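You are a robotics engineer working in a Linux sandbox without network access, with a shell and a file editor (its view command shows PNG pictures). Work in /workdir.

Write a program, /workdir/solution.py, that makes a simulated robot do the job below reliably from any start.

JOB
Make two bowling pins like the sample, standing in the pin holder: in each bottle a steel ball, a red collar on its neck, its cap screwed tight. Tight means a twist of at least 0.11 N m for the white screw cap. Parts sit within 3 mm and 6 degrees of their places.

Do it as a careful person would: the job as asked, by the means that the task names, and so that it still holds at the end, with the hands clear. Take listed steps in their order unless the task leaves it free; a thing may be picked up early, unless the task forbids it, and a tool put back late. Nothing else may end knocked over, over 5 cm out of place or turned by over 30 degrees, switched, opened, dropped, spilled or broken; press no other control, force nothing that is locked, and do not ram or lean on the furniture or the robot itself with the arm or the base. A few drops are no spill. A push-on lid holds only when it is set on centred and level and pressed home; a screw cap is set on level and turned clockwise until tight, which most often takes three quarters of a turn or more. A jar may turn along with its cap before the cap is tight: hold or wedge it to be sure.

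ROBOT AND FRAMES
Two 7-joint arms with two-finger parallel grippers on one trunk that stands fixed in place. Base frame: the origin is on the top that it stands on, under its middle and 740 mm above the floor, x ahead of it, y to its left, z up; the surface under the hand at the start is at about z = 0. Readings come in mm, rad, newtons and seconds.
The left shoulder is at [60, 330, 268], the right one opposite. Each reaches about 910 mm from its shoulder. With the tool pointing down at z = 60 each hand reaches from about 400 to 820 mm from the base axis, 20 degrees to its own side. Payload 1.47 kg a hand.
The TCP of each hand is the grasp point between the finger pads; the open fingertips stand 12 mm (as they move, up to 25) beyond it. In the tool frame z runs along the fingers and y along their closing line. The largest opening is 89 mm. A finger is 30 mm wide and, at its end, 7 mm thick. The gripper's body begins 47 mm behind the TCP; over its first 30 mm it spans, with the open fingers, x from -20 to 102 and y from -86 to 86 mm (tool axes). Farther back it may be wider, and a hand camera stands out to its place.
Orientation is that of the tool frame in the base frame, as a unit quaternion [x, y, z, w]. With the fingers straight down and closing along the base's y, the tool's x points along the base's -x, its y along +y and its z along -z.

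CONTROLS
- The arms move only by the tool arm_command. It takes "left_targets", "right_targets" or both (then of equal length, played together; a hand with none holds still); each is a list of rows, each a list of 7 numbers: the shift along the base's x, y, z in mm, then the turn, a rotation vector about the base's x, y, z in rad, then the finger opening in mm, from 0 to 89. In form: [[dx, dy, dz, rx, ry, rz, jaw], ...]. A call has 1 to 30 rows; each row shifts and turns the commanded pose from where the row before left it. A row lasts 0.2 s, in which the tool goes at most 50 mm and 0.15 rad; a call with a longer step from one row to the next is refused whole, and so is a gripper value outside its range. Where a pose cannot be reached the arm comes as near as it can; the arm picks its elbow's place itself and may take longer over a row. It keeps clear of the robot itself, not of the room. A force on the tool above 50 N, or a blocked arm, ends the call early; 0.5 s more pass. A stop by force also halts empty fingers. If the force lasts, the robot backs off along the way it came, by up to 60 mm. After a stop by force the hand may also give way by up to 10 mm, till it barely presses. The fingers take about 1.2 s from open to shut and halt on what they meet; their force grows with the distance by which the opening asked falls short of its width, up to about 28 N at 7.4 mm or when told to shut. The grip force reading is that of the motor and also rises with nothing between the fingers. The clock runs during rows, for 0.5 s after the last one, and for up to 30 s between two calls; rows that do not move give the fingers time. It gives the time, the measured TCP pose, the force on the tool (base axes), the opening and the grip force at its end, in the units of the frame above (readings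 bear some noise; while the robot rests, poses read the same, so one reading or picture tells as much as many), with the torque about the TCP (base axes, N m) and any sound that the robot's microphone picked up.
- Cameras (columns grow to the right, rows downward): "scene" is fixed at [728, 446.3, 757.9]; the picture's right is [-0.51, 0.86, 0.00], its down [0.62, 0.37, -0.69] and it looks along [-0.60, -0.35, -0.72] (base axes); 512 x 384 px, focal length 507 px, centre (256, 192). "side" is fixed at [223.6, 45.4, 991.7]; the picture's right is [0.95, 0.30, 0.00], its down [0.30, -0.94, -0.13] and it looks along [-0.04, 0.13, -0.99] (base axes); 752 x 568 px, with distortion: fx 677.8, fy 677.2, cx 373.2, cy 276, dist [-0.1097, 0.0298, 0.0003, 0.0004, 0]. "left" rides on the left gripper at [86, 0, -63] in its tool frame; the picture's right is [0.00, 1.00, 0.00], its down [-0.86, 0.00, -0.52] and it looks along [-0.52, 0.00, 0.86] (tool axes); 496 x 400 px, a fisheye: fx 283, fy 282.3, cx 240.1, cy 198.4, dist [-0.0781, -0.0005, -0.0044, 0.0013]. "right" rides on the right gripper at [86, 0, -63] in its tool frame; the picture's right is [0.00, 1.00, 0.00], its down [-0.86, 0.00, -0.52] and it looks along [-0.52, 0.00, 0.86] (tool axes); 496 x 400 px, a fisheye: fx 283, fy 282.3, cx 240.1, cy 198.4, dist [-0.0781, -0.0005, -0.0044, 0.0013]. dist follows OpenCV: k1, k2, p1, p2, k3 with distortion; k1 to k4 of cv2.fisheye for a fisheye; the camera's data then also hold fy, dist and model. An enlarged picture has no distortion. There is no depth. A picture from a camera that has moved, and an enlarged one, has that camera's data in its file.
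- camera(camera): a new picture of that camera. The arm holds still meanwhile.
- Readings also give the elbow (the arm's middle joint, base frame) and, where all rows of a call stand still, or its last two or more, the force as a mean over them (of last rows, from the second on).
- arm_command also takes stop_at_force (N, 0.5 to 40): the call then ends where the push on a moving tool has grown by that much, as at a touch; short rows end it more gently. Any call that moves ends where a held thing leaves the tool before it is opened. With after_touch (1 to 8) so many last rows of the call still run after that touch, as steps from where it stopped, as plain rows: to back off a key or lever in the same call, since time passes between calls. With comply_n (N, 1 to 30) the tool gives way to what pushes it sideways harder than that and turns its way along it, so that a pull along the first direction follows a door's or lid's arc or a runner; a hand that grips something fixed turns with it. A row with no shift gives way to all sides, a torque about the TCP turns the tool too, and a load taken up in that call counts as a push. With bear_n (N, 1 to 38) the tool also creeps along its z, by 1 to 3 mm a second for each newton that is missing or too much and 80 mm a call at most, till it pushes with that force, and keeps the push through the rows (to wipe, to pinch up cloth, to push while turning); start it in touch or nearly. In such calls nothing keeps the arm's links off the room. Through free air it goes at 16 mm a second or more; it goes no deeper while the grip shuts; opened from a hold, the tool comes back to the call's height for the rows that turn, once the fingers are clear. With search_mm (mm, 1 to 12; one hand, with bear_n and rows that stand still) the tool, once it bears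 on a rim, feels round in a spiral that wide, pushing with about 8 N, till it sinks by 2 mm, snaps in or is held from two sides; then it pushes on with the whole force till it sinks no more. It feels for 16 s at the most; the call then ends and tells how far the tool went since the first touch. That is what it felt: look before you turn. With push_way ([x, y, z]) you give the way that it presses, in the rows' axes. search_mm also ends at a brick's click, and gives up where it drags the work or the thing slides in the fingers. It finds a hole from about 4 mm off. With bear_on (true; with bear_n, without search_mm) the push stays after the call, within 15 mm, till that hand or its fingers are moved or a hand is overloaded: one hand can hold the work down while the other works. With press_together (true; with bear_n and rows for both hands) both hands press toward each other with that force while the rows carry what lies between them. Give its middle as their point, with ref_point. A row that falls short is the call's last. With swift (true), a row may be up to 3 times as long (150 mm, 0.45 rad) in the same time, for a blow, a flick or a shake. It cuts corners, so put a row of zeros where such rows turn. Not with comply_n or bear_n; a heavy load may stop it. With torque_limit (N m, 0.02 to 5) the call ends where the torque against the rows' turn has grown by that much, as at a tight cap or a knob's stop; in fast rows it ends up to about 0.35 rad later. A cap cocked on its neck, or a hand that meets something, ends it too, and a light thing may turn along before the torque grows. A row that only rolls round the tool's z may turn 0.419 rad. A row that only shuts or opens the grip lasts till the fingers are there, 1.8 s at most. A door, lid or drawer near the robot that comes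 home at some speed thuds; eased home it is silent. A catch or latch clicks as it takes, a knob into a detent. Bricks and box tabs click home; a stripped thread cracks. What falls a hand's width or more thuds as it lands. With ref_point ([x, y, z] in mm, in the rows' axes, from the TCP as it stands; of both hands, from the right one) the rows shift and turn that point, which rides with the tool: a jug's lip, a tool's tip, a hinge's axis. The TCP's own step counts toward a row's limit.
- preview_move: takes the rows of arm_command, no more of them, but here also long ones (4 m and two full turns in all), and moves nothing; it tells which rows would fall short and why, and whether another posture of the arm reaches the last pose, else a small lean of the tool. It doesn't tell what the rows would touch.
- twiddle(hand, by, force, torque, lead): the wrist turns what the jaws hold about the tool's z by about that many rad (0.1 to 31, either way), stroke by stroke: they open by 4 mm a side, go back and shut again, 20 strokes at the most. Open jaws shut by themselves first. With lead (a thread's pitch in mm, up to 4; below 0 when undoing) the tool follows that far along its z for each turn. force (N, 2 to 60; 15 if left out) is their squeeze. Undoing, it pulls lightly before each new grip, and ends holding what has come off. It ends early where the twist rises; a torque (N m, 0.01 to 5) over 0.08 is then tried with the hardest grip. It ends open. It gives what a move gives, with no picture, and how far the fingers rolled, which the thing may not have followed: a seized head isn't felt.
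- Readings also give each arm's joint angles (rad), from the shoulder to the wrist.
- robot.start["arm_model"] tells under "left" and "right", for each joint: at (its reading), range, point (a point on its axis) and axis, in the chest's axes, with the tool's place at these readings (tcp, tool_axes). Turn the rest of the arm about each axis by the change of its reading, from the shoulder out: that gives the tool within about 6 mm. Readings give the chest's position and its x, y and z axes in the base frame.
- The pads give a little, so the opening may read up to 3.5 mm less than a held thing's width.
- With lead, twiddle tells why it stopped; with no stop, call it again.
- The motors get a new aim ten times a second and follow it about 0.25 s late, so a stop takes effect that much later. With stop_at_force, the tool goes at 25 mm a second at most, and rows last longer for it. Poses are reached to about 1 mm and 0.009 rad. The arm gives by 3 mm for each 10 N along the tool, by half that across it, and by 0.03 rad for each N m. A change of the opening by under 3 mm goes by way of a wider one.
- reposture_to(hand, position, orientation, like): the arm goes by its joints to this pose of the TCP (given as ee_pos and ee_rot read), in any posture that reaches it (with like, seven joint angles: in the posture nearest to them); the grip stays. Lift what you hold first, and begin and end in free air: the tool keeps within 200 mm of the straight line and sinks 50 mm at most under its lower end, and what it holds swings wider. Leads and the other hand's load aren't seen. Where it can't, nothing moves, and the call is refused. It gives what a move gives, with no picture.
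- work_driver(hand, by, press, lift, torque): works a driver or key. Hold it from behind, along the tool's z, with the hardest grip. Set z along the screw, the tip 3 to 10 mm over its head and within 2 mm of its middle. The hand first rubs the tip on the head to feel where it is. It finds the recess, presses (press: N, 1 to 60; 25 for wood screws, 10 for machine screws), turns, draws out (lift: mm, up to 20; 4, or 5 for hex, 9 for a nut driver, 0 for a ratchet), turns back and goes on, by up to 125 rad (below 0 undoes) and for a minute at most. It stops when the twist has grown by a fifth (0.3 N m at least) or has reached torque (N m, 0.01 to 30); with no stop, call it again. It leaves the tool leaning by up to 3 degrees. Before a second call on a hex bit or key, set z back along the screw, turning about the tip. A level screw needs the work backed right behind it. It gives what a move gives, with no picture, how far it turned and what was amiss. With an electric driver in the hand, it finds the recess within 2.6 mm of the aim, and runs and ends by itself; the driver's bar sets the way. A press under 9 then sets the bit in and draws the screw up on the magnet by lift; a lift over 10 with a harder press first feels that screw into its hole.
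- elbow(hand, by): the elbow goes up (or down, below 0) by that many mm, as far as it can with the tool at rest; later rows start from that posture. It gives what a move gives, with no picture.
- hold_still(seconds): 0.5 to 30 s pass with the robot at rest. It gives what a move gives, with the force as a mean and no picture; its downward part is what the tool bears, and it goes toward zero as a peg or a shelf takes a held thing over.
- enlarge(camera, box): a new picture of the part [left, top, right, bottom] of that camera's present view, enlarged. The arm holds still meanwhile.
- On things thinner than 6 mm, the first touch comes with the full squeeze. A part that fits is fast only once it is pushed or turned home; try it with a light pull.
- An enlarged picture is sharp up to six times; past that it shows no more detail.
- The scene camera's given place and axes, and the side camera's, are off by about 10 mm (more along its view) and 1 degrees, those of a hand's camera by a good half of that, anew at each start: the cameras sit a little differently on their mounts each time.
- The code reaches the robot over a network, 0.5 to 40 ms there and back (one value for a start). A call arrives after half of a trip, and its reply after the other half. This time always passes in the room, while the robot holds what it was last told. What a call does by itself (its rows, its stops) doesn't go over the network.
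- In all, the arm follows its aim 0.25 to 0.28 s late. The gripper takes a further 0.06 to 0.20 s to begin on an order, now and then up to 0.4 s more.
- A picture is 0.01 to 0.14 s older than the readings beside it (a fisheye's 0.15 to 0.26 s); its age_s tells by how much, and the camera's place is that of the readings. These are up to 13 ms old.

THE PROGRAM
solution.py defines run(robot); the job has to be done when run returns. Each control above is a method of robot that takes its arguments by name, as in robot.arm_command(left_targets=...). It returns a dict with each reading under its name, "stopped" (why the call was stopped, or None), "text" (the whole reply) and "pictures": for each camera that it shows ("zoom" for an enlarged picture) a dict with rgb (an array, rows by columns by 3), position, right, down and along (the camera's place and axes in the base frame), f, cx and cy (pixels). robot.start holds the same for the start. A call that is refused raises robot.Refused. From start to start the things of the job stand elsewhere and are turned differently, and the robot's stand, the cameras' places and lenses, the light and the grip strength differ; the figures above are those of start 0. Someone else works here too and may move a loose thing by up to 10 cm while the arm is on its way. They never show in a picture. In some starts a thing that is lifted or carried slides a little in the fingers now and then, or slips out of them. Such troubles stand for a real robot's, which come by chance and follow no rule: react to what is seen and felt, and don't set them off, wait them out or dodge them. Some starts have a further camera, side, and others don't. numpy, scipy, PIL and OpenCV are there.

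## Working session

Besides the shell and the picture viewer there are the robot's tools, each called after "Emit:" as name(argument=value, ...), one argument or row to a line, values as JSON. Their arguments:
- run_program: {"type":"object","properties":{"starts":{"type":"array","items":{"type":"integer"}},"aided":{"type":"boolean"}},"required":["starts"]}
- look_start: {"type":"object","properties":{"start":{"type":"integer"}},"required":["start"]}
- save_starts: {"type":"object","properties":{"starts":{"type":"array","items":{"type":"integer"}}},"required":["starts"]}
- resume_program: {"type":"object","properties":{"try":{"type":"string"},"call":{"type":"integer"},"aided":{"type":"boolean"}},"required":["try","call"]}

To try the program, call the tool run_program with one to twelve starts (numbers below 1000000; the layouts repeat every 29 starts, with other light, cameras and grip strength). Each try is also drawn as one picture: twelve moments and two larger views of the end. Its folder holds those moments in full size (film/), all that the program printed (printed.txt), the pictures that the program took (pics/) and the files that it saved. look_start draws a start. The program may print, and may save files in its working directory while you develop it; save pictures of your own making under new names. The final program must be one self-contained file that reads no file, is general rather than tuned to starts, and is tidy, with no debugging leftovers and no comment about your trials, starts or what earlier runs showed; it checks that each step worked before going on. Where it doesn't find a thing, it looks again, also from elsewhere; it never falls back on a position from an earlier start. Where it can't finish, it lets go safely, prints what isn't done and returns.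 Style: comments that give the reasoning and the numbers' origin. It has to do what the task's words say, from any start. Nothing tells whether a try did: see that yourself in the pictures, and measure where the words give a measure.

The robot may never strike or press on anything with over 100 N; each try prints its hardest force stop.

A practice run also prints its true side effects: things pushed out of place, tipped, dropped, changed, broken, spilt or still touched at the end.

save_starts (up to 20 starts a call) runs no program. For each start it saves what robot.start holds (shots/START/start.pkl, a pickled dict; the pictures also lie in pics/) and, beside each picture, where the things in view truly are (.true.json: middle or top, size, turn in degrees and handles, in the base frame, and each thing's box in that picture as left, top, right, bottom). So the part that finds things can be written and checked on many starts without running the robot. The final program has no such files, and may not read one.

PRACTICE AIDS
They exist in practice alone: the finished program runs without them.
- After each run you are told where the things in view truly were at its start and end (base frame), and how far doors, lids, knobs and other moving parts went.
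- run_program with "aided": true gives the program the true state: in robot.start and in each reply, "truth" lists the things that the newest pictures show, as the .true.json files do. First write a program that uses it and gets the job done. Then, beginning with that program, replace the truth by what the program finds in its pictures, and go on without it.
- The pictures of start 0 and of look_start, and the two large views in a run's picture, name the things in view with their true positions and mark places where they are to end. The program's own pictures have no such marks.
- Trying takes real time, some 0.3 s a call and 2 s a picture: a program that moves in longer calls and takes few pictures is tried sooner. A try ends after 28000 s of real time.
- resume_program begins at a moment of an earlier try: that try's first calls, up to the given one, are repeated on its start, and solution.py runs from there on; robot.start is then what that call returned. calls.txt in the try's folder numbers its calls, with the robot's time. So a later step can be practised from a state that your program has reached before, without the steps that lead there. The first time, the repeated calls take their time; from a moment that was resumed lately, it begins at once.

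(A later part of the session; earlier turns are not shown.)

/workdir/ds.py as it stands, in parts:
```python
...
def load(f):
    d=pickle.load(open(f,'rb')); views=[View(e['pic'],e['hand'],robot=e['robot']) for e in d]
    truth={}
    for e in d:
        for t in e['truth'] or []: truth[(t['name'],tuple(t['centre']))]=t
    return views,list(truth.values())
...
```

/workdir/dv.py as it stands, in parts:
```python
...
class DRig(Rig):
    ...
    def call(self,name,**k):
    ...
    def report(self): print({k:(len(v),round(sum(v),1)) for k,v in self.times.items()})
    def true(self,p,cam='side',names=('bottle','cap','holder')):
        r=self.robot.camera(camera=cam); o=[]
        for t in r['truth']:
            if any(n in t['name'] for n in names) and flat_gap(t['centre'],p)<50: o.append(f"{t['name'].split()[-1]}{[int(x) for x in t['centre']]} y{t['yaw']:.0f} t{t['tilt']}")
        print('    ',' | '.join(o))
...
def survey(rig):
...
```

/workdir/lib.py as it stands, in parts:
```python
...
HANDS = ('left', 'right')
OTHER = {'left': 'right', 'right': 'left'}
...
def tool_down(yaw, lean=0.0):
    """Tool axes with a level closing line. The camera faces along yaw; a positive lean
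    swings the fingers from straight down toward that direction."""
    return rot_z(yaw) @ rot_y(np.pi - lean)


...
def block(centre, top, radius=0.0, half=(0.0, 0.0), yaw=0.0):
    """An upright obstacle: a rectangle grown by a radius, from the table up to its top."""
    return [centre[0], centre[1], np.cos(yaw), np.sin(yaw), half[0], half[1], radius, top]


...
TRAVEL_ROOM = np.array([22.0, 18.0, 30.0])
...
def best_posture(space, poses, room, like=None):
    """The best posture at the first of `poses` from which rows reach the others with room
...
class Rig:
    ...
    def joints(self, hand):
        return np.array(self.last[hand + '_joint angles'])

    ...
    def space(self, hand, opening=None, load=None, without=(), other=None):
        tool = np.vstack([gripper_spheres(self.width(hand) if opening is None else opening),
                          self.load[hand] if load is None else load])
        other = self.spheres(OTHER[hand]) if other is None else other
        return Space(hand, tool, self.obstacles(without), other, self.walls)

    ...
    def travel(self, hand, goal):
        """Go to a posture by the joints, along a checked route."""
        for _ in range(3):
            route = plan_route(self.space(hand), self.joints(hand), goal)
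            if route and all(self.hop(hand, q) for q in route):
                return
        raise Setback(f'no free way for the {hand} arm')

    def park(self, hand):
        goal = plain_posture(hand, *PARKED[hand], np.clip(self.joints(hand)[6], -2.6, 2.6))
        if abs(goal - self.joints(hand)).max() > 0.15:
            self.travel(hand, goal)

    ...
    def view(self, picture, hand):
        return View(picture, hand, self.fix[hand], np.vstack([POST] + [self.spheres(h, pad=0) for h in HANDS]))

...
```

```bash
cd /workdir; cat src/c_camera.py src/e_rig.py; cat dv.py ds.py t10.py build.py
```

```text
# ---------------------------------------------------------------- pictures

CAMERA_AT = np.array([86.0, 0, -63])  # the hand camera's place in the tool frame


class View:
    """A picture with its camera. `fix` is the camera's mounting error in its own axes
    (shift, rotation vector); `robot` holds spheres round the robot as it stood."""

    def __init__(self, picture, hand=None, fix=np.zeros(6), robot=None):
        self.rgb = np.asarray(picture['rgb'])
        self.hand, self.robot, self.nearest, self.shades = hand, robot, None, {}
        self.focal = np.array([picture['f'], picture.get('fy', picture['f'])], float)
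        self.centre = np.array([picture['cx'], picture['cy']], float)
        self.fisheye = np.array(picture['dist']) if picture.get('model') == 'fisheye' else None
        given = np.array([picture['right'], picture['down'], picture['along']], float).T
        self.given = np.array(picture['position'], float), Rotation.from_matrix(given).as_matrix()
        self.correct(fix)

    def correct(self, fix):
        pos, axes = self.given
        self.pos, self.axes = pos + axes @ fix[:3], axes @ Rotation.from_rotvec(fix[3:]).as_matrix()

    def bend(self, angle):
        k, square = self.fisheye, angle ** 2
        return 1 + square * (k[0] + square * (k[1] + square * (k[2] + square * k[3])))

    def project(self, points):
        v = (np.asarray(points, float) - self.pos) @ self.axes
        if self.fisheye is None:
            scale = 1 / np.maximum(v[..., 2], 1e-3)
        else:
            off_axis = np.hypot(v[..., 0], v[..., 1]) + 1e-9
            angle = np.arctan2(off_axis, v[..., 2])
            scale = angle * self.bend(np.minimum(angle, 1.2)) / off_axis
        return v[..., :2] * scale[..., None] * self.focal + self.centre

    def rays(self, pixels):
        u = (np.asarray(pixels, float) - self.centre) / self.focal
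        if self.fisheye is None:
            return unit(np.concatenate([u, np.ones_like(u[..., :1])], -1)) @ self.axes.T
        bent = angle = np.linalg.norm(u, axis=-1, keepdims=True) + 1e-12
        for _ in range(6):
            angle = bent / self.bend(angle)
        return np.concatenate([u / bent * np.sin(angle), np.cos(angle)], -1) @ self.axes.T

    def at_height(self, pixels, z):
        rays = self.rays(pixels)
        return self.pos + rays * (z - self.pos[2]) / np.minimum(rays[..., 2:], -1e-3)

    def sample(self, image, points):
        """An image's values where the points show, zero outside of it."""
        uv = self.project(points).astype(np.float32)
        flat = uv.reshape(-1, 2)
        flat = np.pad(flat, ((0, -len(flat) % 512), (0, 0))).reshape(-1, 512, 2)
        values = cv2.remap(image, flat, None, cv2.INTER_LINEAR).reshape((-1,) + image.shape[2:])
        return values[:uv.size // 2].reshape(uv.shape[:-1] + image.shape[2:])

    def shade(self, name):
        if name not in self.shades:
            r, g, b = np.moveaxis(self.rgb.astype(np.float32), 2, 0)
            self.shades[name] = {'light': (r + g + b) / 3}[name]
        return self.shades[name]

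    def hidden(self, points):
        """Which points lie outside the picture or behind the robot."""
        if self.nearest is None:
            self.nearest = self.robot_depth()
        return self.sample(self.nearest, points) < np.linalg.norm(points - self.pos, axis=-1)

    def robot_depth(self):
        """For each pixel the distance at which it meets the robot; zero where it shows nothing."""
        rows, cols = self.rgb.shape[:2]
        pixels = np.stack(np.meshgrid(np.arange(0, cols, 2) + 0.5, np.arange(0, rows, 2) + 0.5), -1)
        rays = self.rays(pixels).astype(np.float32)
        depth = np.full(rays.shape[:2], 3000, np.float32)
        for sphere in self.robot:
            offset = sphere[:3] - self.pos
            distance, radius = np.linalg.norm(offset), sphere[3] + 1.5
            if distance > radius + 25:  # the nearer ones are this camera's own housing
                covered = rays @ (offset / distance).astype(np.float32) > np.sqrt(1 - (radius / distance) ** 2)
                depth[covered] = np.minimum(depth[covered], distance)
        depth = cv2.resize(depth, (cols, rows), interpolation=cv2.INTER_NEAREST)
        depth[cv2.blur(self.rgb.max(2), (3, 3)) < 10] = 0  # the lens's black corners
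        return cv2.erode(depth, np.ones((5, 5)), borderType=cv2.BORDER_CONSTANT, borderValue=0)


@dataclass
class Outline:
    """Points on a convex edge with their tangents, and a point inside, in a thing's own frame.
    `shade` names the image in which the inside is the brighter (`sign` 1) or darker side."""
    points: np.ndarray
    tangents: np.ndarray
    inside: np.ndarray
    shade: str
    sign: int = 1


def ring(radius, height, shade, sign=1, at=(0, 0), count=40):
    angle = np.linspace(0, 2 * np.pi, count, endpoint=False)
    out, middle = np.c_[np.cos(angle), np.sin(angle), 0 * angle], np.array([*at, height], float)
    return Outline(middle + radius * out, np.cross(UP, out), middle, shade, sign)


def polygon(corners, spacing, shade, sign=1):
    """Evenly spaced points along a closed line."""
    corners = np.vstack([corners, corners[:1]])
    sides = np.diff(corners, axis=0)
    along = np.r_[0, np.cumsum(np.linalg.norm(sides, axis=1))]
    at = np.arange(spacing / 2, along[-1], spacing)
    side = np.searchsorted(along, at) - 1
    tangents = unit(sides[side])
    return Outline(corners[side] + tangents * (at - along[side])[:, None], tangents, corners[:-1].mean(0), shade, sign)


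def rectangle(half, height):
    return np.array([(sx * half[0], sy * half[1], height) for sx, sy in ((1, 1), (-1, 1), (-1, -1), (1, -1))], float)


def silhouette(view, pose, points, spacing, shade, sign=1):
    """The edge that a convex solid, given by its points, shows against its background."""
    seen = (points @ pose[1].T + pose[0] - view.pos) @ view.axes
    hull = cv2.convexHull((1000 * seen[:, :2] / np.maximum(seen[:, 2:], 1)).astype(np.float32), returnPoints=False)
    return polygon(points[hull[:, 0]], spacing, shade, sign)


def trace(view, pose, outline, reach):
    """Search across an outline for the picture's edge, `reach` mm to either side.
    Gives the outline's points that found one, the pixels there, the normals and the contrast."""
    pos, axes = pose
    world = outline.points @ axes.T + pos
    pixels = view.project(world)
    along = unit(view.project(world + 0.5 * outline.tangents @ axes.T) - pixels)
    normals = along[:, ::-1] * [1, -1]
    normals *= np.sign(((pixels - view.project(axes @ outline.inside + pos)) * normals).sum(1))[:, None]
    span = max(2.0, reach * view.focal[0] / np.linalg.norm(world - view.pos, axis=1).mean())
    steps = np.arange(-span - 3, span + 3.1, 0.5)
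    image = view.shade(outline.shade)
    profile = sum(cv2.remap(image, (pixels[:, None] + steps[:, None] * normals[:, None]
                                    + side * along[:, None]).astype(np.float32), None, cv2.INTER_LINEAR)
                  for side in (-1, 0, 1)) / 3
    slope = -outline.sign * ndimage.gaussian_filter1d(profile, 2.0, axis=1, order=1, mode='nearest')
    peak = np.zeros(slope.shape, bool)
    peak[:, 1:-1] = (slope[:, 1:-1] > slope[:, 2:]) & (slope[:, 1:-1] >= slope[:, :-2])
    # Of several edges the stronger wins, with a mild preference for the nearer.
    merit = np.where(peak & (abs(steps) <= span), slope * (1 - 0.5 * (steps / span) ** 2), 0)
    best, row = np.clip(merit.argmax(1), 1, len(steps) - 2), np.arange(len(pixels))
    before, top, after = (slope[row, best + k] for k in (-1, 0, 1))
    offset = steps[best] + 0.25 * (before - after) / np.minimum(before - 2 * top + after, -1e-6)
    found = (merit[row, best] > 0) & (top > 0.6) & ~view.hidden(world)
    return outline.points[found], (pixels + offset[:, None] * normals)[found], normals[found], top[found]


# ---------------------------------------------------------------- the robot

NO_LOAD = np.zeros((0, 4))
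OPEN = 89.0
# Out of the other arm's way, and clear of the walls wherever the robot's stand is.
PARKED = {'left': (0.85, 340, 330), 'right': (-0.15, 360, 330)}


class Rig:
    """The two arms and their cameras. `obstacles(without)` gives the blocks on the table."""

    def __init__(self, robot, obstacles):
        self.robot, self.obstacles, self.last = robot, obstacles, robot.start
        self.jaw = {hand: min(OPEN, self.width(hand)) for hand in HANDS}
        self.aim = {hand: self.pose(hand) for hand in HANDS}
        self.load = dict.fromkeys(HANDS, NO_LOAD)
        self.fix = dict.fromkeys(HANDS, np.zeros(6))
        self.walls = (-170.0, 830.0)

    def call(self, name, **arguments):
        reply = getattr(self.robot, name)(**arguments)
        if 'left_ee_pos' in reply:
            self.last = reply
        return reply

    def pose(self, hand):
        return np.array(self.last[hand + '_ee_pos']), Rotation.from_quat(self.last[hand + '_ee_rot']).as_matrix()

    def joints(self, hand):
        return np.array(self.last[hand + '_joint angles'])

    def width(self, hand):
        return self.last[hand + '_gripper_width']

    def spheres(self, hand, q=None, opening=None, pad=20):
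        """The whole arm with its gripper, as it stands or in a given posture. The links
        are padded by the margin at which the robot itself halts the other arm."""
        q = self.joints(hand) if q is None else q
        centres, radii = arm_spheres(hand, q)
        pos, axes = tool_pose(hand, q)
        tool = gripper_spheres(self.width(hand) if opening is None else opening)
        return np.vstack([np.c_[centres[0], radii + pad], np.c_[tool[:, :3] @ axes.T + pos, tool[:, 3]]])

    def space(self, hand, opening=None, load=None, without=(), other=None):
        tool = np.vstack([gripper_spheres(self.width(hand) if opening is None else opening),
                          self.load[hand] if load is None else load])
        other = self.spheres(OTHER[hand]) if other is None else other
        return Space(hand, tool, self.obstacles(without), other, self.walls)

    def hop(self, hand, goal):
        """One checked leg. The robot refuses wide swings, so those are made in halves."""
        start, (pos, axes) = self.joints(hand), tool_pose(hand, goal)
        try:
            reply = self.call('reposture_to', hand=hand, position=pos.tolist(), like=goal.tolist(),
                              orientation=Rotation.from_matrix(axes).as_quat().tolist())
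        except self.robot.Refused:
            if abs(goal - start).max() < 0.5:
                return False
            return self.hop(hand, (start + goal) / 2) and self.hop(hand, goal)
        self.aim[hand] = self.pose(hand) if reply['stopped'] else (pos, axes)
        if reply['stopped']:
            raise Setback(f'the {hand} arm was stopped on its way: {reply["stopped"]}')
        return True

    def travel(self, hand, goal):
        """Go to a posture by the joints, along a checked route."""
        for _ in range(3):
            route = plan_route(self.space(hand), self.joints(hand), goal)
            if route and all(self.hop(hand, q) for q in route):
                return
        raise Setback(f'no free way for the {hand} arm')

    def park(self, hand):
        goal = plain_posture(hand, *PARKED[hand], np.clip(self.joints(hand)[6], -2.6, 2.6))
        if abs(goal - self.joints(hand)).max() > 0.15:
            self.travel(hand, goal)

    def rows(self, hand, rows, **options):
        reply = self.call('arm_command', **{hand + '_targets': np.array(rows, float).tolist()}, **options)
        pos, axes = self.aim[hand]
        for row in rows:
            pos, axes = pos + row[:3], Rotation.from_rotvec(row[3:6]).as_matrix() @ axes
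        self.jaw[hand] = rows[-1][6]
        # Rows count from the commanded pose, which is lost where the tool stopped or gave way.
        lost = reply['stopped'] or 'bear_n' in options or np.linalg.norm(pos - self.pose(hand)[0]) > 4
        self.aim[hand] = self.pose(hand) if lost else (pos, axes)
        return reply

    def move(self, hand, pos, axes=None, step=30.0, **options):
        """A straight move, with one row of rest so that a picture after it is sharp."""
        start, start_axes = self.aim[hand]
        shift = pos - start
        turn = np.zeros(3) if axes is None else Rotation.from_matrix(axes @ start_axes.T).as_rotvec()
        count = int(min(29, max(np.linalg.norm(shift) / step, np.linalg.norm(turn) / 0.12) + 1))
        row, rest = np.r_[shift / count, turn / count, self.jaw[hand]], np.r_[np.zeros(6), self.jaw[hand]]
        return self.rows(hand, [row] * count + [rest], **options)

    def grip(self, hand, opening):
        return self.rows(hand, [np.r_[np.zeros(6), opening]] * 2)

    def view(self, picture, hand):
        return View(picture, hand, self.fix[hand], np.vstack([POST] + [self.spheres(h, pad=0) for h in HANDS]))

    def look(self, hand):
        """A picture from a hand at rest: pictures are up to 0.26 s older than the readings."""
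        self.call('hold_still', seconds=0.5)
        return self.view(self.call('camera', camera=hand)['pictures'][hand], hand)


import time,pickle
from lib import *
np.set_printoptions(precision=2,suppress=True,linewidth=150)
class DRig(Rig):
    times={}
    def call(self,name,**k):
        t=time.time()
        try: r=super().call(name,**k)
        except self.robot.Refused as e:
            print('   REFUSED',name,str(e)[:300],np.round(k.get('like',0),2),np.round(k.get('position',0)),'from',self.joints(k.get('hand','left'))); raise
        self.times.setdefault(name,[]).append(time.time()-t)
        extra=[l for l in r['text'].split('\n') if not l.startswith(('left_','right_','chest','t:','stops so','hardest')) and 'joints allow' not in l]
        if extra and name not in('camera','enlarge'): print('   <',name,[e[:200] for e in extra])
        return r
    def show(self,h,tag=''):
        r=self.last; print(tag,h,'t',r['t'],r[h+'_ee_pos'],'F',r.get(h+'_mean force',r[h+'_force']),'T',r[h+'_ft_torque'],'w',r[h+'_gripper_width'],'q7',r[h+'_joint angles'][6])
    def report(self): print({k:(len(v),round(sum(v),1)) for k,v in self.times.items()})
    def true(self,p,cam='side',names=('bottle','cap','holder')):
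        r=self.robot.camera(camera=cam); o=[]
        for t in r['truth']:
            if any(n in t['name'] for n in names) and flat_gap(t['centre'],p)<50: o.append(f"{t['name'].split()[-1]}{[int(x) for x in t['centre']]} y{t['yaw']:.0f} t{t['tilt']}")
        print('    ',' | '.join(o))
SURVEY={'right':[((230,-20,290),0,0),((290,40,300),80,-15),((330,120,280),180,10),((250,150,290),-90,-15)],
 'left':[((320,250,290),0,-15),((310,380,290),60,0),((340,470,280),180,10),((260,520,290),-90,-15)]}
def survey(rig):
    out=[]
    for h in('right','left'):
        rig.park(OTHER[h]); todo=[]
        for p,yaw,lean in SURVEY[h]:
            sp=rig.space(h)
            c=[best_posture(sp,[(np.array(p,float),tool_down(np.radians(yaw+d),np.radians(lean)))],TRAVEL_ROOM) for d in(0,)]
            c=[b for b in c if b]
            if c: todo.append(min(c,key=lambda b:b[0])[1][0])
            else: print('no posture',h,p)
        while todo:
            q=todo.pop(int(np.argmin([abs(q-rig.joints(h)).max() for q in todo])))
            rig.travel(h,q); time.sleep(0.3); r=rig.call('camera',camera=h)
            out.append(dict(hand=h,pic=r['pictures'][h],truth=r.get('truth'),robot=rig.view(r['pictures'][h],h).robot,last={k:v for k,v in rig.last.items() if k.startswith(HANDS)}))
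    pickle.dump(out,open('survey.pkl','wb'))
    return out
import pickle,glob,re
from lib import *
np.set_printoptions(precision=2,suppress=True,linewidth=170)
def surveys():
    return sorted(glob.glob('/workdir/runs/*/survey.pkl'))
def load(f):
    d=pickle.load(open(f,'rb')); views=[View(e['pic'],e['hand'],robot=e['robot']) for e in d]
    truth={}
    for e in d:
        for t in e['truth'] or []: truth[(t['name'],tuple(t['centre']))]=t
    return views,list(truth.values())
def kind(t): return {'bottle':'bottle','ball':'ball','collar':'collar','cap':'cap','holder':'holder','board':'board'}.get(t['name'].split()[-1])
from ds import *; import time
def outlines(v,x):
    b=(np.r_[x[0:2],0],rot_z(x[2])); h=(np.r_[x[3:5],0],rot_z(x[5]))
    return [(0,b,silhouette(v,b,np.vstack([rectangle((1,1),0),rectangle((1,1),1)])*[250,100,6],8,'light',-1)),
        (1,h,polygon(rectangle((80,35),24),5,'light')),(2,h,ring(21,24,'light',-1,(42.5,0),24)),(3,h,ring(21,24,'light',-1,(-42.5,0),24))]
def world(k,P,x):
    d=x[18:]
    if k==0: return (P*[1+d[0]/250,1+d[1]/100,1])@rot_z(x[2]).T+np.r_[x[0:2],d[7]]
    if k==1: P=P*[1+d[2]/80,1+d[3]/35,1]
    else:
        c=np.array([42.5 if k==2 else -42.5,0,24]); P=c*[1+d[4]/42.5,1,1]+(P-c)*(1+d[5]/21)
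    return P@rot_z(x[5]).T+np.r_[x[3:5],d[6]+d[7]]
for f in surveys():
    views,truth=load(f); T={kind(t):t for t in truth}
    x=np.r_[T['board']['centre'][:2],np.pi/2,T['holder']['centre'][:2],np.pi/2,np.zeros(12+10)]; x0=x.copy(); t0=time.time()
    def setfix(x):
        for v in views: v.correct(x[6:12] if v.hand=='left' else x[12:18])
    for reach in(14,8,3,2):
        setfix(x); data=[(v,k,*trace(v,pose,o,reach)) for v in views for k,pose,o in outlines(v,x) if reach<10 or k<2]
        def res(x):
            setfix(x); return np.concatenate([((v.project(world(k,P,x))-U)*N).sum(1)+(x[26] if v.hand=='left' else x[27])*(1 if k==1 else -1) for v,k,P,U,N,c in data]+[x[18:]*(10 if reach>5 else 0.1)])
        s=least_squares(res,x,loss='cauchy',f_scale=reach/8,x_scale=np.r_[1,1,.005,1,1,.005,[1,1,1,.003,.003,.003]*2,np.ones(10)],max_nfev=12); x=s.x
    r=s.fun; print(f[14:-11],'pose',(x-x0)[:6]*[1,1,57,1,1,57],'L',x[6:12]*[1,1,1,57,57,57],'R',x[12:18]*[1,1,1,57,57,57]); print('    dims',x[18:],'n',len(r),'med',np.median(abs(r)).round(2),'in',(abs(r)<.6).mean().round(2),round(time.time()-t0,1))
import glob,sys
parts=sorted(glob.glob('/workdir/src/*.py'))
txt=''.join(open(p).read() for p in parts).rstrip()+'\n'
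open('/workdir/lib.py','w').write(txt)
if len(sys.argv)>1: open('/workdir/solution.py','w').write(txt)
print(len(txt.split('\n')),'lines')
```

```bash
cd /workdir; ls runs/023_start2 runs/023_start2/pics; cat mont.py; python3 - <<'E'
from ds import *
v,t=load('runs/023_start2/survey.pkl')
for x in t: print({k:x[k] for k in x if k!='box'})
E
python3 mont.py v/m.png 4 1 runs/023_start2/pics/*left.png runs/023_start2/pics/*right.png; ls -la v/m.png
```

```text
runs/023_start2:
calls.txt
film
film.png
pics
printed.txt
solution.py
survey.pkl

runs/023_start2/pics:
000_left.json
000_left.png
000_right.json
000_right.png
000_scene.json
000_scene.png
000_side.json
000_side.png
003_right.json
003_right.png
006_right.json
006_right.png
008_right.json
008_right.png
011_right.json
011_right.png
015_left.json
015_left.png
017_left.json
017_left.png
021_left.json
021_left.png
023_left.json
023_left.png
042_scene.json
042_scene.png
import cv2, sys, numpy as np
def mont(files, out, cols=3, scale=1.0):
    ims=[cv2.imread(f) if isinstance(f,str) else f for f in files]
    h=max(i.shape[0] for i in ims); w=max(i.shape[1] for i in ims)
    rows=(len(ims)+cols-1)//cols
    M=np.zeros((rows*h,cols*w,3),np.uint8)
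    for k,i in enumerate(ims):
        M[k//cols*h:k//cols*h+i.shape[0],k%cols*w:k%cols*w+i.shape[1]]=i
    if scale!=1: M=cv2.resize(M,None,fx=scale,fy=scale,interpolation=cv2.INTER_AREA if scale<1 else cv2.INTER_CUBIC)
    cv2.imwrite(out,M)
if __name__=='__main__':
    mont(sys.argv[4:],sys.argv[1],int(sys.argv[2]),float(sys.argv[3]))
{'name': 'empty white bottle', 'centre': [454.0, 65.0, 56.0], 'size': [40.0, 38.0, 112.0], 'yaw': -126.0, 'tilt': 0, 'foot_top_z': [0.0, 112.0]}
{'name': 'steel ball', 'centre': [340.0, 349.0, 14.0], 'size': [16.0, 16.0, 16.0], 'yaw': 63.0, 'tilt': 0, 'foot_top_z': [6.0, 22.0]}
{'name': 'red collar', 'centre': [454.0, 195.0, 5.0], 'size': [37.0, 35.0, 10.0], 'yaw': 43.0, 'tilt': 0, 'foot_top_z': [0.0, 10.0]}
{'name': 'empty white bottle', 'centre': [479.0, 144.0, 19.0], 'size': [40.0, 38.0, 112.0], 'yaw': 88.0, 'tilt': 90, 'foot_top_z': [-8.0, 46.0]}
{'name': 'steel ball', 'centre': [271.0, 504.0, 8.0], 'size': [16.0, 16.0, 16.0], 'yaw': -69.0, 'tilt': 129, 'foot_top_z': [-6.0, 22.0]}
{'name': 'red collar', 'centre': [453.0, 315.0, 5.0], 'size': [37.0, 35.0, 10.0], 'yaw': 167.0, 'tilt': 0, 'foot_top_z': [0.0, 10.0]}
{'name': 'white screw cap', 'centre': [168.0, -16.0, 10.0], 'size': [31.0, 31.0, 19.0], 'yaw': 125.0, 'tilt': 0, 'foot_top_z': [0.0, 19.0]}
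{'name': 'white screw cap', 'centre': [313.0, -28.0, 16.0], 'size': [31.0, 31.0, 19.0], 'yaw': -54.0, 'tilt': 0, 'foot_top_z': [6.0, 25.0]}
{'name': 'red t-shirt', 'centre': [348.0, 580.0, 22.0], 'corners': [[242.0, 549.0, 10.0], [404.0, 464.0, 5.0], [459.0, 598.0, 15.0], [345.0, 675.0, 17.0]], 'top_z': 65.0}
{'name': 'pin work board', 'centre': [310.0, 160.0, 73.0], 'size': [500.0, 200.0, 145.0], 'yaw': 90.0, 'tilt': 0, 'foot_top_z': [0.0, 145.0]}
{'name': 'pin holder', 'centre': [270.0, 160.0, 15.0], 'size': [160.0, 70.0, 18.0], 'yaw': 90.0, 'tilt': 0, 'foot_top_z': [6.0, 24.0]}
{'name': 'folded t-shirt', 'centre': [89.0, 550.0, 31.0], 'size': [189.0, 229.0, 21.0], 'yaw': 91.0, 'tilt': 0, 'foot_top_z': [21.0, 42.0]}
{'name': 'green long-sleeved shirt', 'centre': [319.0, -251.0, 26.0], 'corners': [[228.0, -228.0, 20.0], [295.0, -400.0, 1.0], [412.0, -294.0, 19.0], [323.0, -152.0, 37.0]], 'top_z': 79.0}
{'name': 'folded t-shirt', 'centre': [90.0, 558.0, 10.0], 'size': [189.0, 229.0, 21.0], 'yaw': 89.0, 'tilt': 0, 'foot_top_z': [-2.0, 22.0]}
-rw-r--r-- 1 agent agent 2838492 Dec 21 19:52 v/m.png
```

View /workdir/v/m.png

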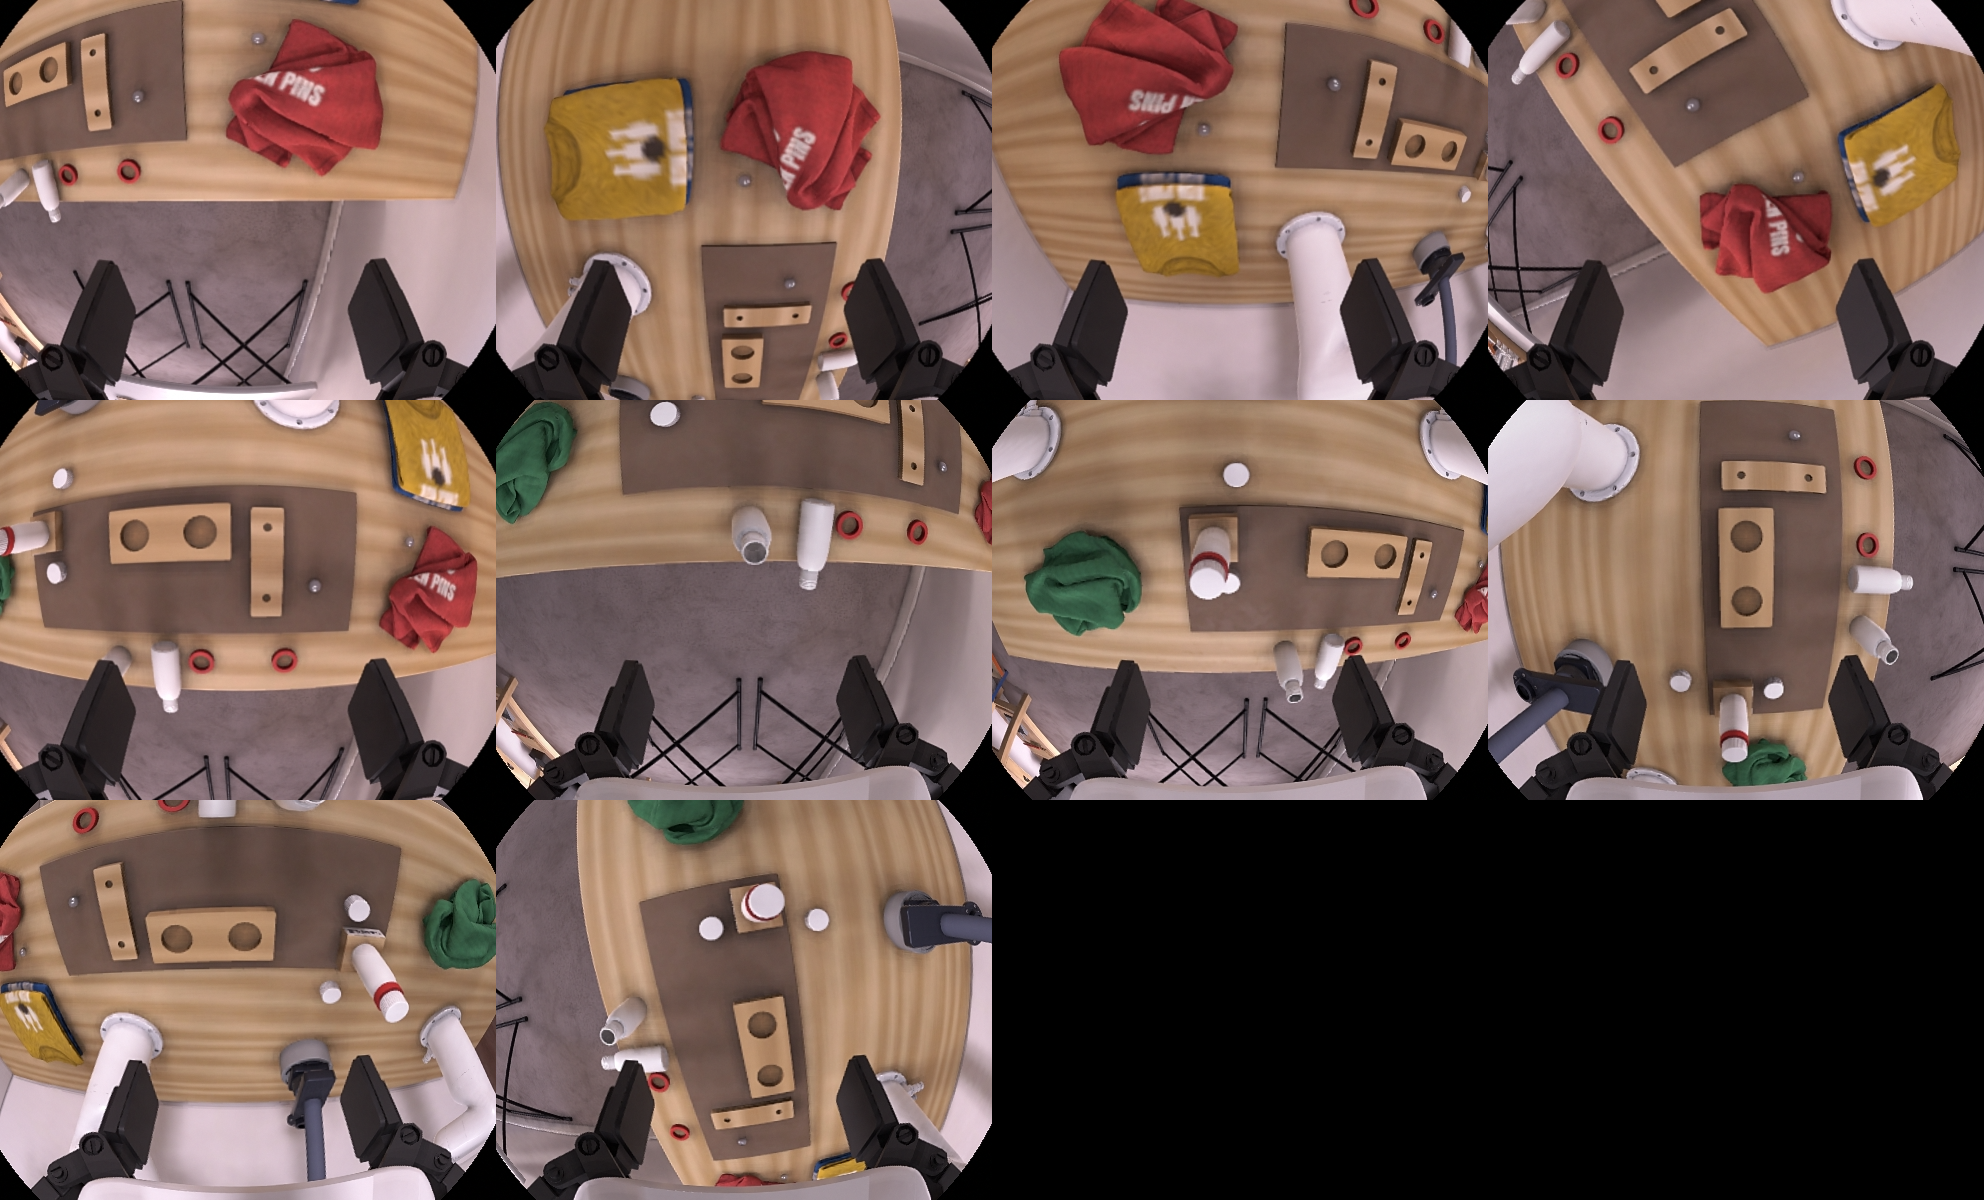

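```bash
cd /workdir; cat solution.py; cat runs/023_start2/solution.py | head -40; python3 - <<'E'
import json,glob
for s in range(29):
    T={}
    for f in glob.glob(f'shots/{s}/**/*.true.json',recursive=True):
        d=json.load(open(f))
        for t in (d if isinstance(d,list) else d.get('things',[])):
            k=t['name'].split()[-1]
            if k in('bottle','ball','collar','cap','holder'): T[(k,tuple(t['centre']))]=t
    print(s,' '.join(f"{k[:3]}{int(c[0])},{int(c[1])}"+(f",z{int(c[2])}" if k=='ball' and c[2]>15 else '')+(f"/t{t['tilt']}" if t['tilt'] and k!='ball' else '') for (k,c),t in sorted(T.items())))
E
```

```text
import sys; sys.path.insert(0,'/workdir')
from dv import *
def run(robot):
    B=np.array([222,148.,0]); R,L='right','left'
    obst=[block((260,110),6,half=(100,250)),block((220,105),24,half=(35,80)),block((260,225),22,half=(75,20)),block((190,-105),145,25),block((136,-44),112,20),block((298,530),70,110)]
    rig=DRig(robot,lambda without:obst+([] if without else [block(B,128,20)])); rig.walls=(-170,810)
    rig.grip(R,42); rig.move(R,B+[0,0,200]); rig.rows(R,[[0,0,0,0,0,0.4,42]]*5); top=rig.joints(R); rig.show(R)
    qt=nearest_posture(R,B+[0,0,140],rig.pose(R)[1],top)
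    swept=np.vstack([rig.spheres(R,np.r_[qt[:6],a],42) for a in np.arange(-2.7,2.6,.4)]+[rig.spheres(R)])
    best=None
    for yaw in np.radians([-30,0,20]):
        A=tool_down(yaw,-np.pi/2); P=B+[0,0,75]-10*A[:,2]
        sp=rig.space(L,62,without=[1],other=swept)
        b=best_posture(sp,[(P,A),(P-70*A[:,2],A),(P-70*A[:,2]+30*UP,A)],np.array([15,3,20]),rig.joints(L))
        print(round(np.degrees(yaw)),b and (round(b[0],1),b[1][0],sp.gaps(b[1][0])))
        if b and(best is None or b[0]<best[0]): best=(*b,P,A)
    _,qs,P,A=best
    rig.grip(L,62); rig.travel(L,qs[2]); rig.show(L)
    rig.move(L,P-70*A[:,2]); rig.move(L,P,step=15); rig.show(L); rig.grip(L,0); rig.show(L); rig.true(B,R)
    rig.move(R,B+[0,0,141]); rig.show(R); rig.grip(R,0); rig.show(R); rig.show(L); rig.true(B,R); robot.camera(camera='scene')
    rig.rows(R,[[0,0,0,0,0,-0.4,0]]*4,bear_n=4,torque_limit=0.1); rig.show(R); rig.true(B,R)
    for i in range(24):
        r=rig.rows(R,[[0,0,0,0,0,-0.07,0]],bear_n=4); print(r['right_joint angles'][6],r['right_ee_pos'][2],r['right_ft_torque'][2],r['left_ft_torque'][2],end=' | ')
        if i%8==7: rig.true(B,R)
    rig.report()
import sys; sys.path.insert(0,'/workdir')
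from dv import *
import t8
def run(robot):
    print(time.strftime('%X'))
    B=np.array([340,60.,200]); R,L='right','left'
    rig=DRig(robot,lambda without:[block((300,200),150,half=(250,500))])
    survey(rig); rig.report(); print(time.strftime('%X'))
    rig.grip(R,40); rig.grip(L,39)
    A=tool_down(0.3,-np.pi/2); P=B+[0,0,75]-10*A[:,2]
    b=best_posture(rig.space(L),[(P,A)],np.array([30,20,10]),rig.joints(L)); rig.park(R); rig.travel(L,b[1][0]); rig.show(L)
    T=tool_down(np.pi)
    b=best_posture(rig.space(R),[(B+[0,0,220],tool_down(-np.pi/2))],np.array([30,20,10])); rig.travel(R,b[1][0]); rig.show(R)
    q0=rig.joints(R); p0,R0=rig.pose(R)
    for turn in np.arange(-2.4,2.5,0.4):
        if abs(q0[6]-turn)>2.9: continue
        rows=[[0,0,0,0,0,turn,40],[0,0,-50,0,0,0,40]]+[[0,0,-5,0,0,0,40]]*16
        tx=robot.preview_move(right_targets=rows)['text']
        import re
        m=re.search(r'row (\d+)',tx); z=170-5*(int(m.group(1))-2) if m else 90
        q=nearest_posture(R,B+[0,0,z],rot_z(turn)@R0,q0+[0,0,0,0,0,0,-turn])
        print(round(turn,1),z,tx[:70].replace('\n',' '),t8.gap(rig.joints(L),q,39,40)[:3] if q is not None else None)
    robot.camera(camera='scene'); rig.report(); print(time.strftime('%X'))
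0 bal282,435 bal317,404 bot149,149 bot165,276 cap298,42 cap348,-55 col400,259 col421,133/t12 hol270,160
1 bal171,-7 bal390,22 bot167,115 bot461,233 cap206,297/t22 cap408,352 col359,171 col453,99 hol270,160
2 bal271,504 bal340,349 bot454,65 bot479,144/t90 cap168,-16 cap313,-28 col453,315 col454,195 hol270,160
3 bal275,322,z24 bal319,102 bot403,145 bot416,240 cap96,141 cap325,10 col265,310 col363,328/t18 hol220,110
4 bal181,121 bal201,239 bot403,-5 bot457,204 cap282,420/t15 cap307,-56 col120,233 col390,385 hol270,160
5 bal238,388 bal426,150 bot115,-15 bot281,38 cap408,-45 cap452,200 col143,205 col387,196 hol270,160
6 bal114,13 bal296,133 bot252,-44 bot335,38 cap303,364/t22 cap409,155 col87,60 col374,256/t11 hol220,110
7 bal184,210 bal192,359 bot105,143 bot345,-36 cap394,387 cap448,-10 col336,398 col403,260 hol270,160
8 bal147,167 bal296,378 bot324,-22 bot471,98/t90 cap132,191 cap289,429 col400,262 col447,133 hol270,160
9 bal126,29 bal273,-39 bot101,173 bot417,217 cap283,43 cap355,-49 col355,367 col363,137/t18 hol220,160
10 bal287,403 bal349,284,z26 bot363,123 bot431,53 cap229,371 cap414,192/t21 col139,135 col466,295 hol270,160
11 bal112,215 bal152,372 bot297,453 bot407,147 cap372,56/t14 cap420,319 col343,231 col386,412 hol220,260
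12 bal225,475 bal258,584 bot84,216 bot117,111 cap326,239 cap379,388 col31,464 col113,407 hol220,310
13 bal180,396 bal265,391 bot125,244 bot405,236 cap108,56 cap307,-15 col300,492 col325,261 hol220,210
14 bal159,452 bal165,497 bot135,155 bot374,332 cap399,249 cap400,187 col275,536 col449,358 hol270,260
15 bal299,120 bal389,32 bot103,137 bot106,67 cap320,-84 cap350,119 col30,232 col234,285 hol220,110
16 bal408,297 bal455,149 bot404,86 bot466,263 cap303,68 cap408,382 col204,331/t15 col377,206 hol270,210
17 bal266,-24 bal411,69 bot90,14 bot324,66 cap344,370 cap405,117 col80,196 col208,399 hol220,160
18 bal175,78 bal408,234 bot354,-48 bot376,337 cap220,279 cap449,102 col156,265 col465,246 hol270,160
19 bal132,44 bal381,73 bot341,136 bot392,253 cap286,270 cap352,309 col110,234 col372,375/t12 hol220,210
20 bal84,135 bal148,-6 bot415,-88 bot428,41/t90 cap140,188 cap402,82 col57,134 col294,336 hol220,110
21 bal179,169 bal319,408 bot369,187 bot486,23/t90 cap370,386 cap435,151 col169,301 col201,389/t13 hol270,160
22 bal171,502 bal186,434 bot386,346 bot395,72 cap464,150 cap470,278 col270,535 col423,478/t11 hol270,260
23 bal370,328 bal377,164 bot136,232 bot382,-32 cap352,415/t21 cap464,57 col159,136 col464,231 hol270,160
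24 bal312,236,z26 bal383,199 bot287,-117 bot402,82 cap97,207 cap148,9/t14 col202,313 col359,308 hol220,110
25 bal377,277 bal395,76 bot136,-44 bot399,-32 cap149,85/t14 cap256,278 col113,230 col344,99 hol220,110
26 bal190,297 bal352,123 bot382,-12 bot403,147 cap154,71 cap408,368 col143,182 col341,434 hol270,160
27 bal196,228 bal335,341 bot278,125 bot355,57 cap97,429 cap420,102/t15 col452,206 col458,328 hol270,260
28 bal113,192 bal388,404 bot250,103 bot380,169 cap74,452 cap397,580 col314,332 col358,485 hol220,310
```

```bash
cd /workdir; cat > solution.py <<'E'
import sys; sys.path.insert(0,'/workdir')
from dv import *
def run(robot):
    print(time.strftime('%X'))
    obst=[block((300,200),150,half=(250,500))]
    rig=DRig(robot,lambda without:obst)
    out=survey(rig); print(time.strftime('%X'))
    T={}
    for e in out:
        for t in e['truth']: T[(t['name'],tuple(t['centre']))]=t
    obst.clear(); parts=[]
    for (n,c),t in T.items():
        k=n.split()[-1]
        if k in('bottle','ball','collar','cap'): parts.append((k,np.array(c),t)); obst.append(block(c,t['foot_top_z'][1],60 if t['tilt']==90 else 20))
        elif k=='board': obst+=[block(c,24,half=(100,250)),block(np.array(c)+[-70,-215,0],145,30)]
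        else: obst.append(block(c,80,125))
    close=[]
    for h in HANDS:
        for k,c,t in parts:
            if (c[1]>230)!=(h=='left') and not(h=='right' and c[1]<=230): continue
            if (h=='left')!=(c[1]>230): continue
            try:
                rig.park(OTHER[h]); sp=rig.space(h); p=c+[0,0,(110 if k=='bottle' and t['tilt']<45 else 95)]
                b=[best_posture(sp,[(p,tool_down(y))],TRAVEL_ROOM,rig.joints(h)) for y in np.arange(6)*np.pi/3]
                b=[x for x in b if x]
                if not b: print('no posture',k,c); continue
                rig.travel(h,min(b,key=lambda x:x[0])[1][0]); time.sleep(0.3); r=rig.call('camera',camera=h)
                close.append(dict(hand=h,kind=k,at=c,pic=r['pictures'][h],truth=r.get('truth'),robot=rig.view(r['pictures'][h],h).robot,last={k:v for k,v in rig.last.items() if k.startswith(HANDS)}))
            except Setback as e: print('setback',e)
    pickle.dump(close,open('close.pkl','wb')); rig.report(); print(rig.last['t'],time.strftime('%X'))
E
```

```text
(no output)
```

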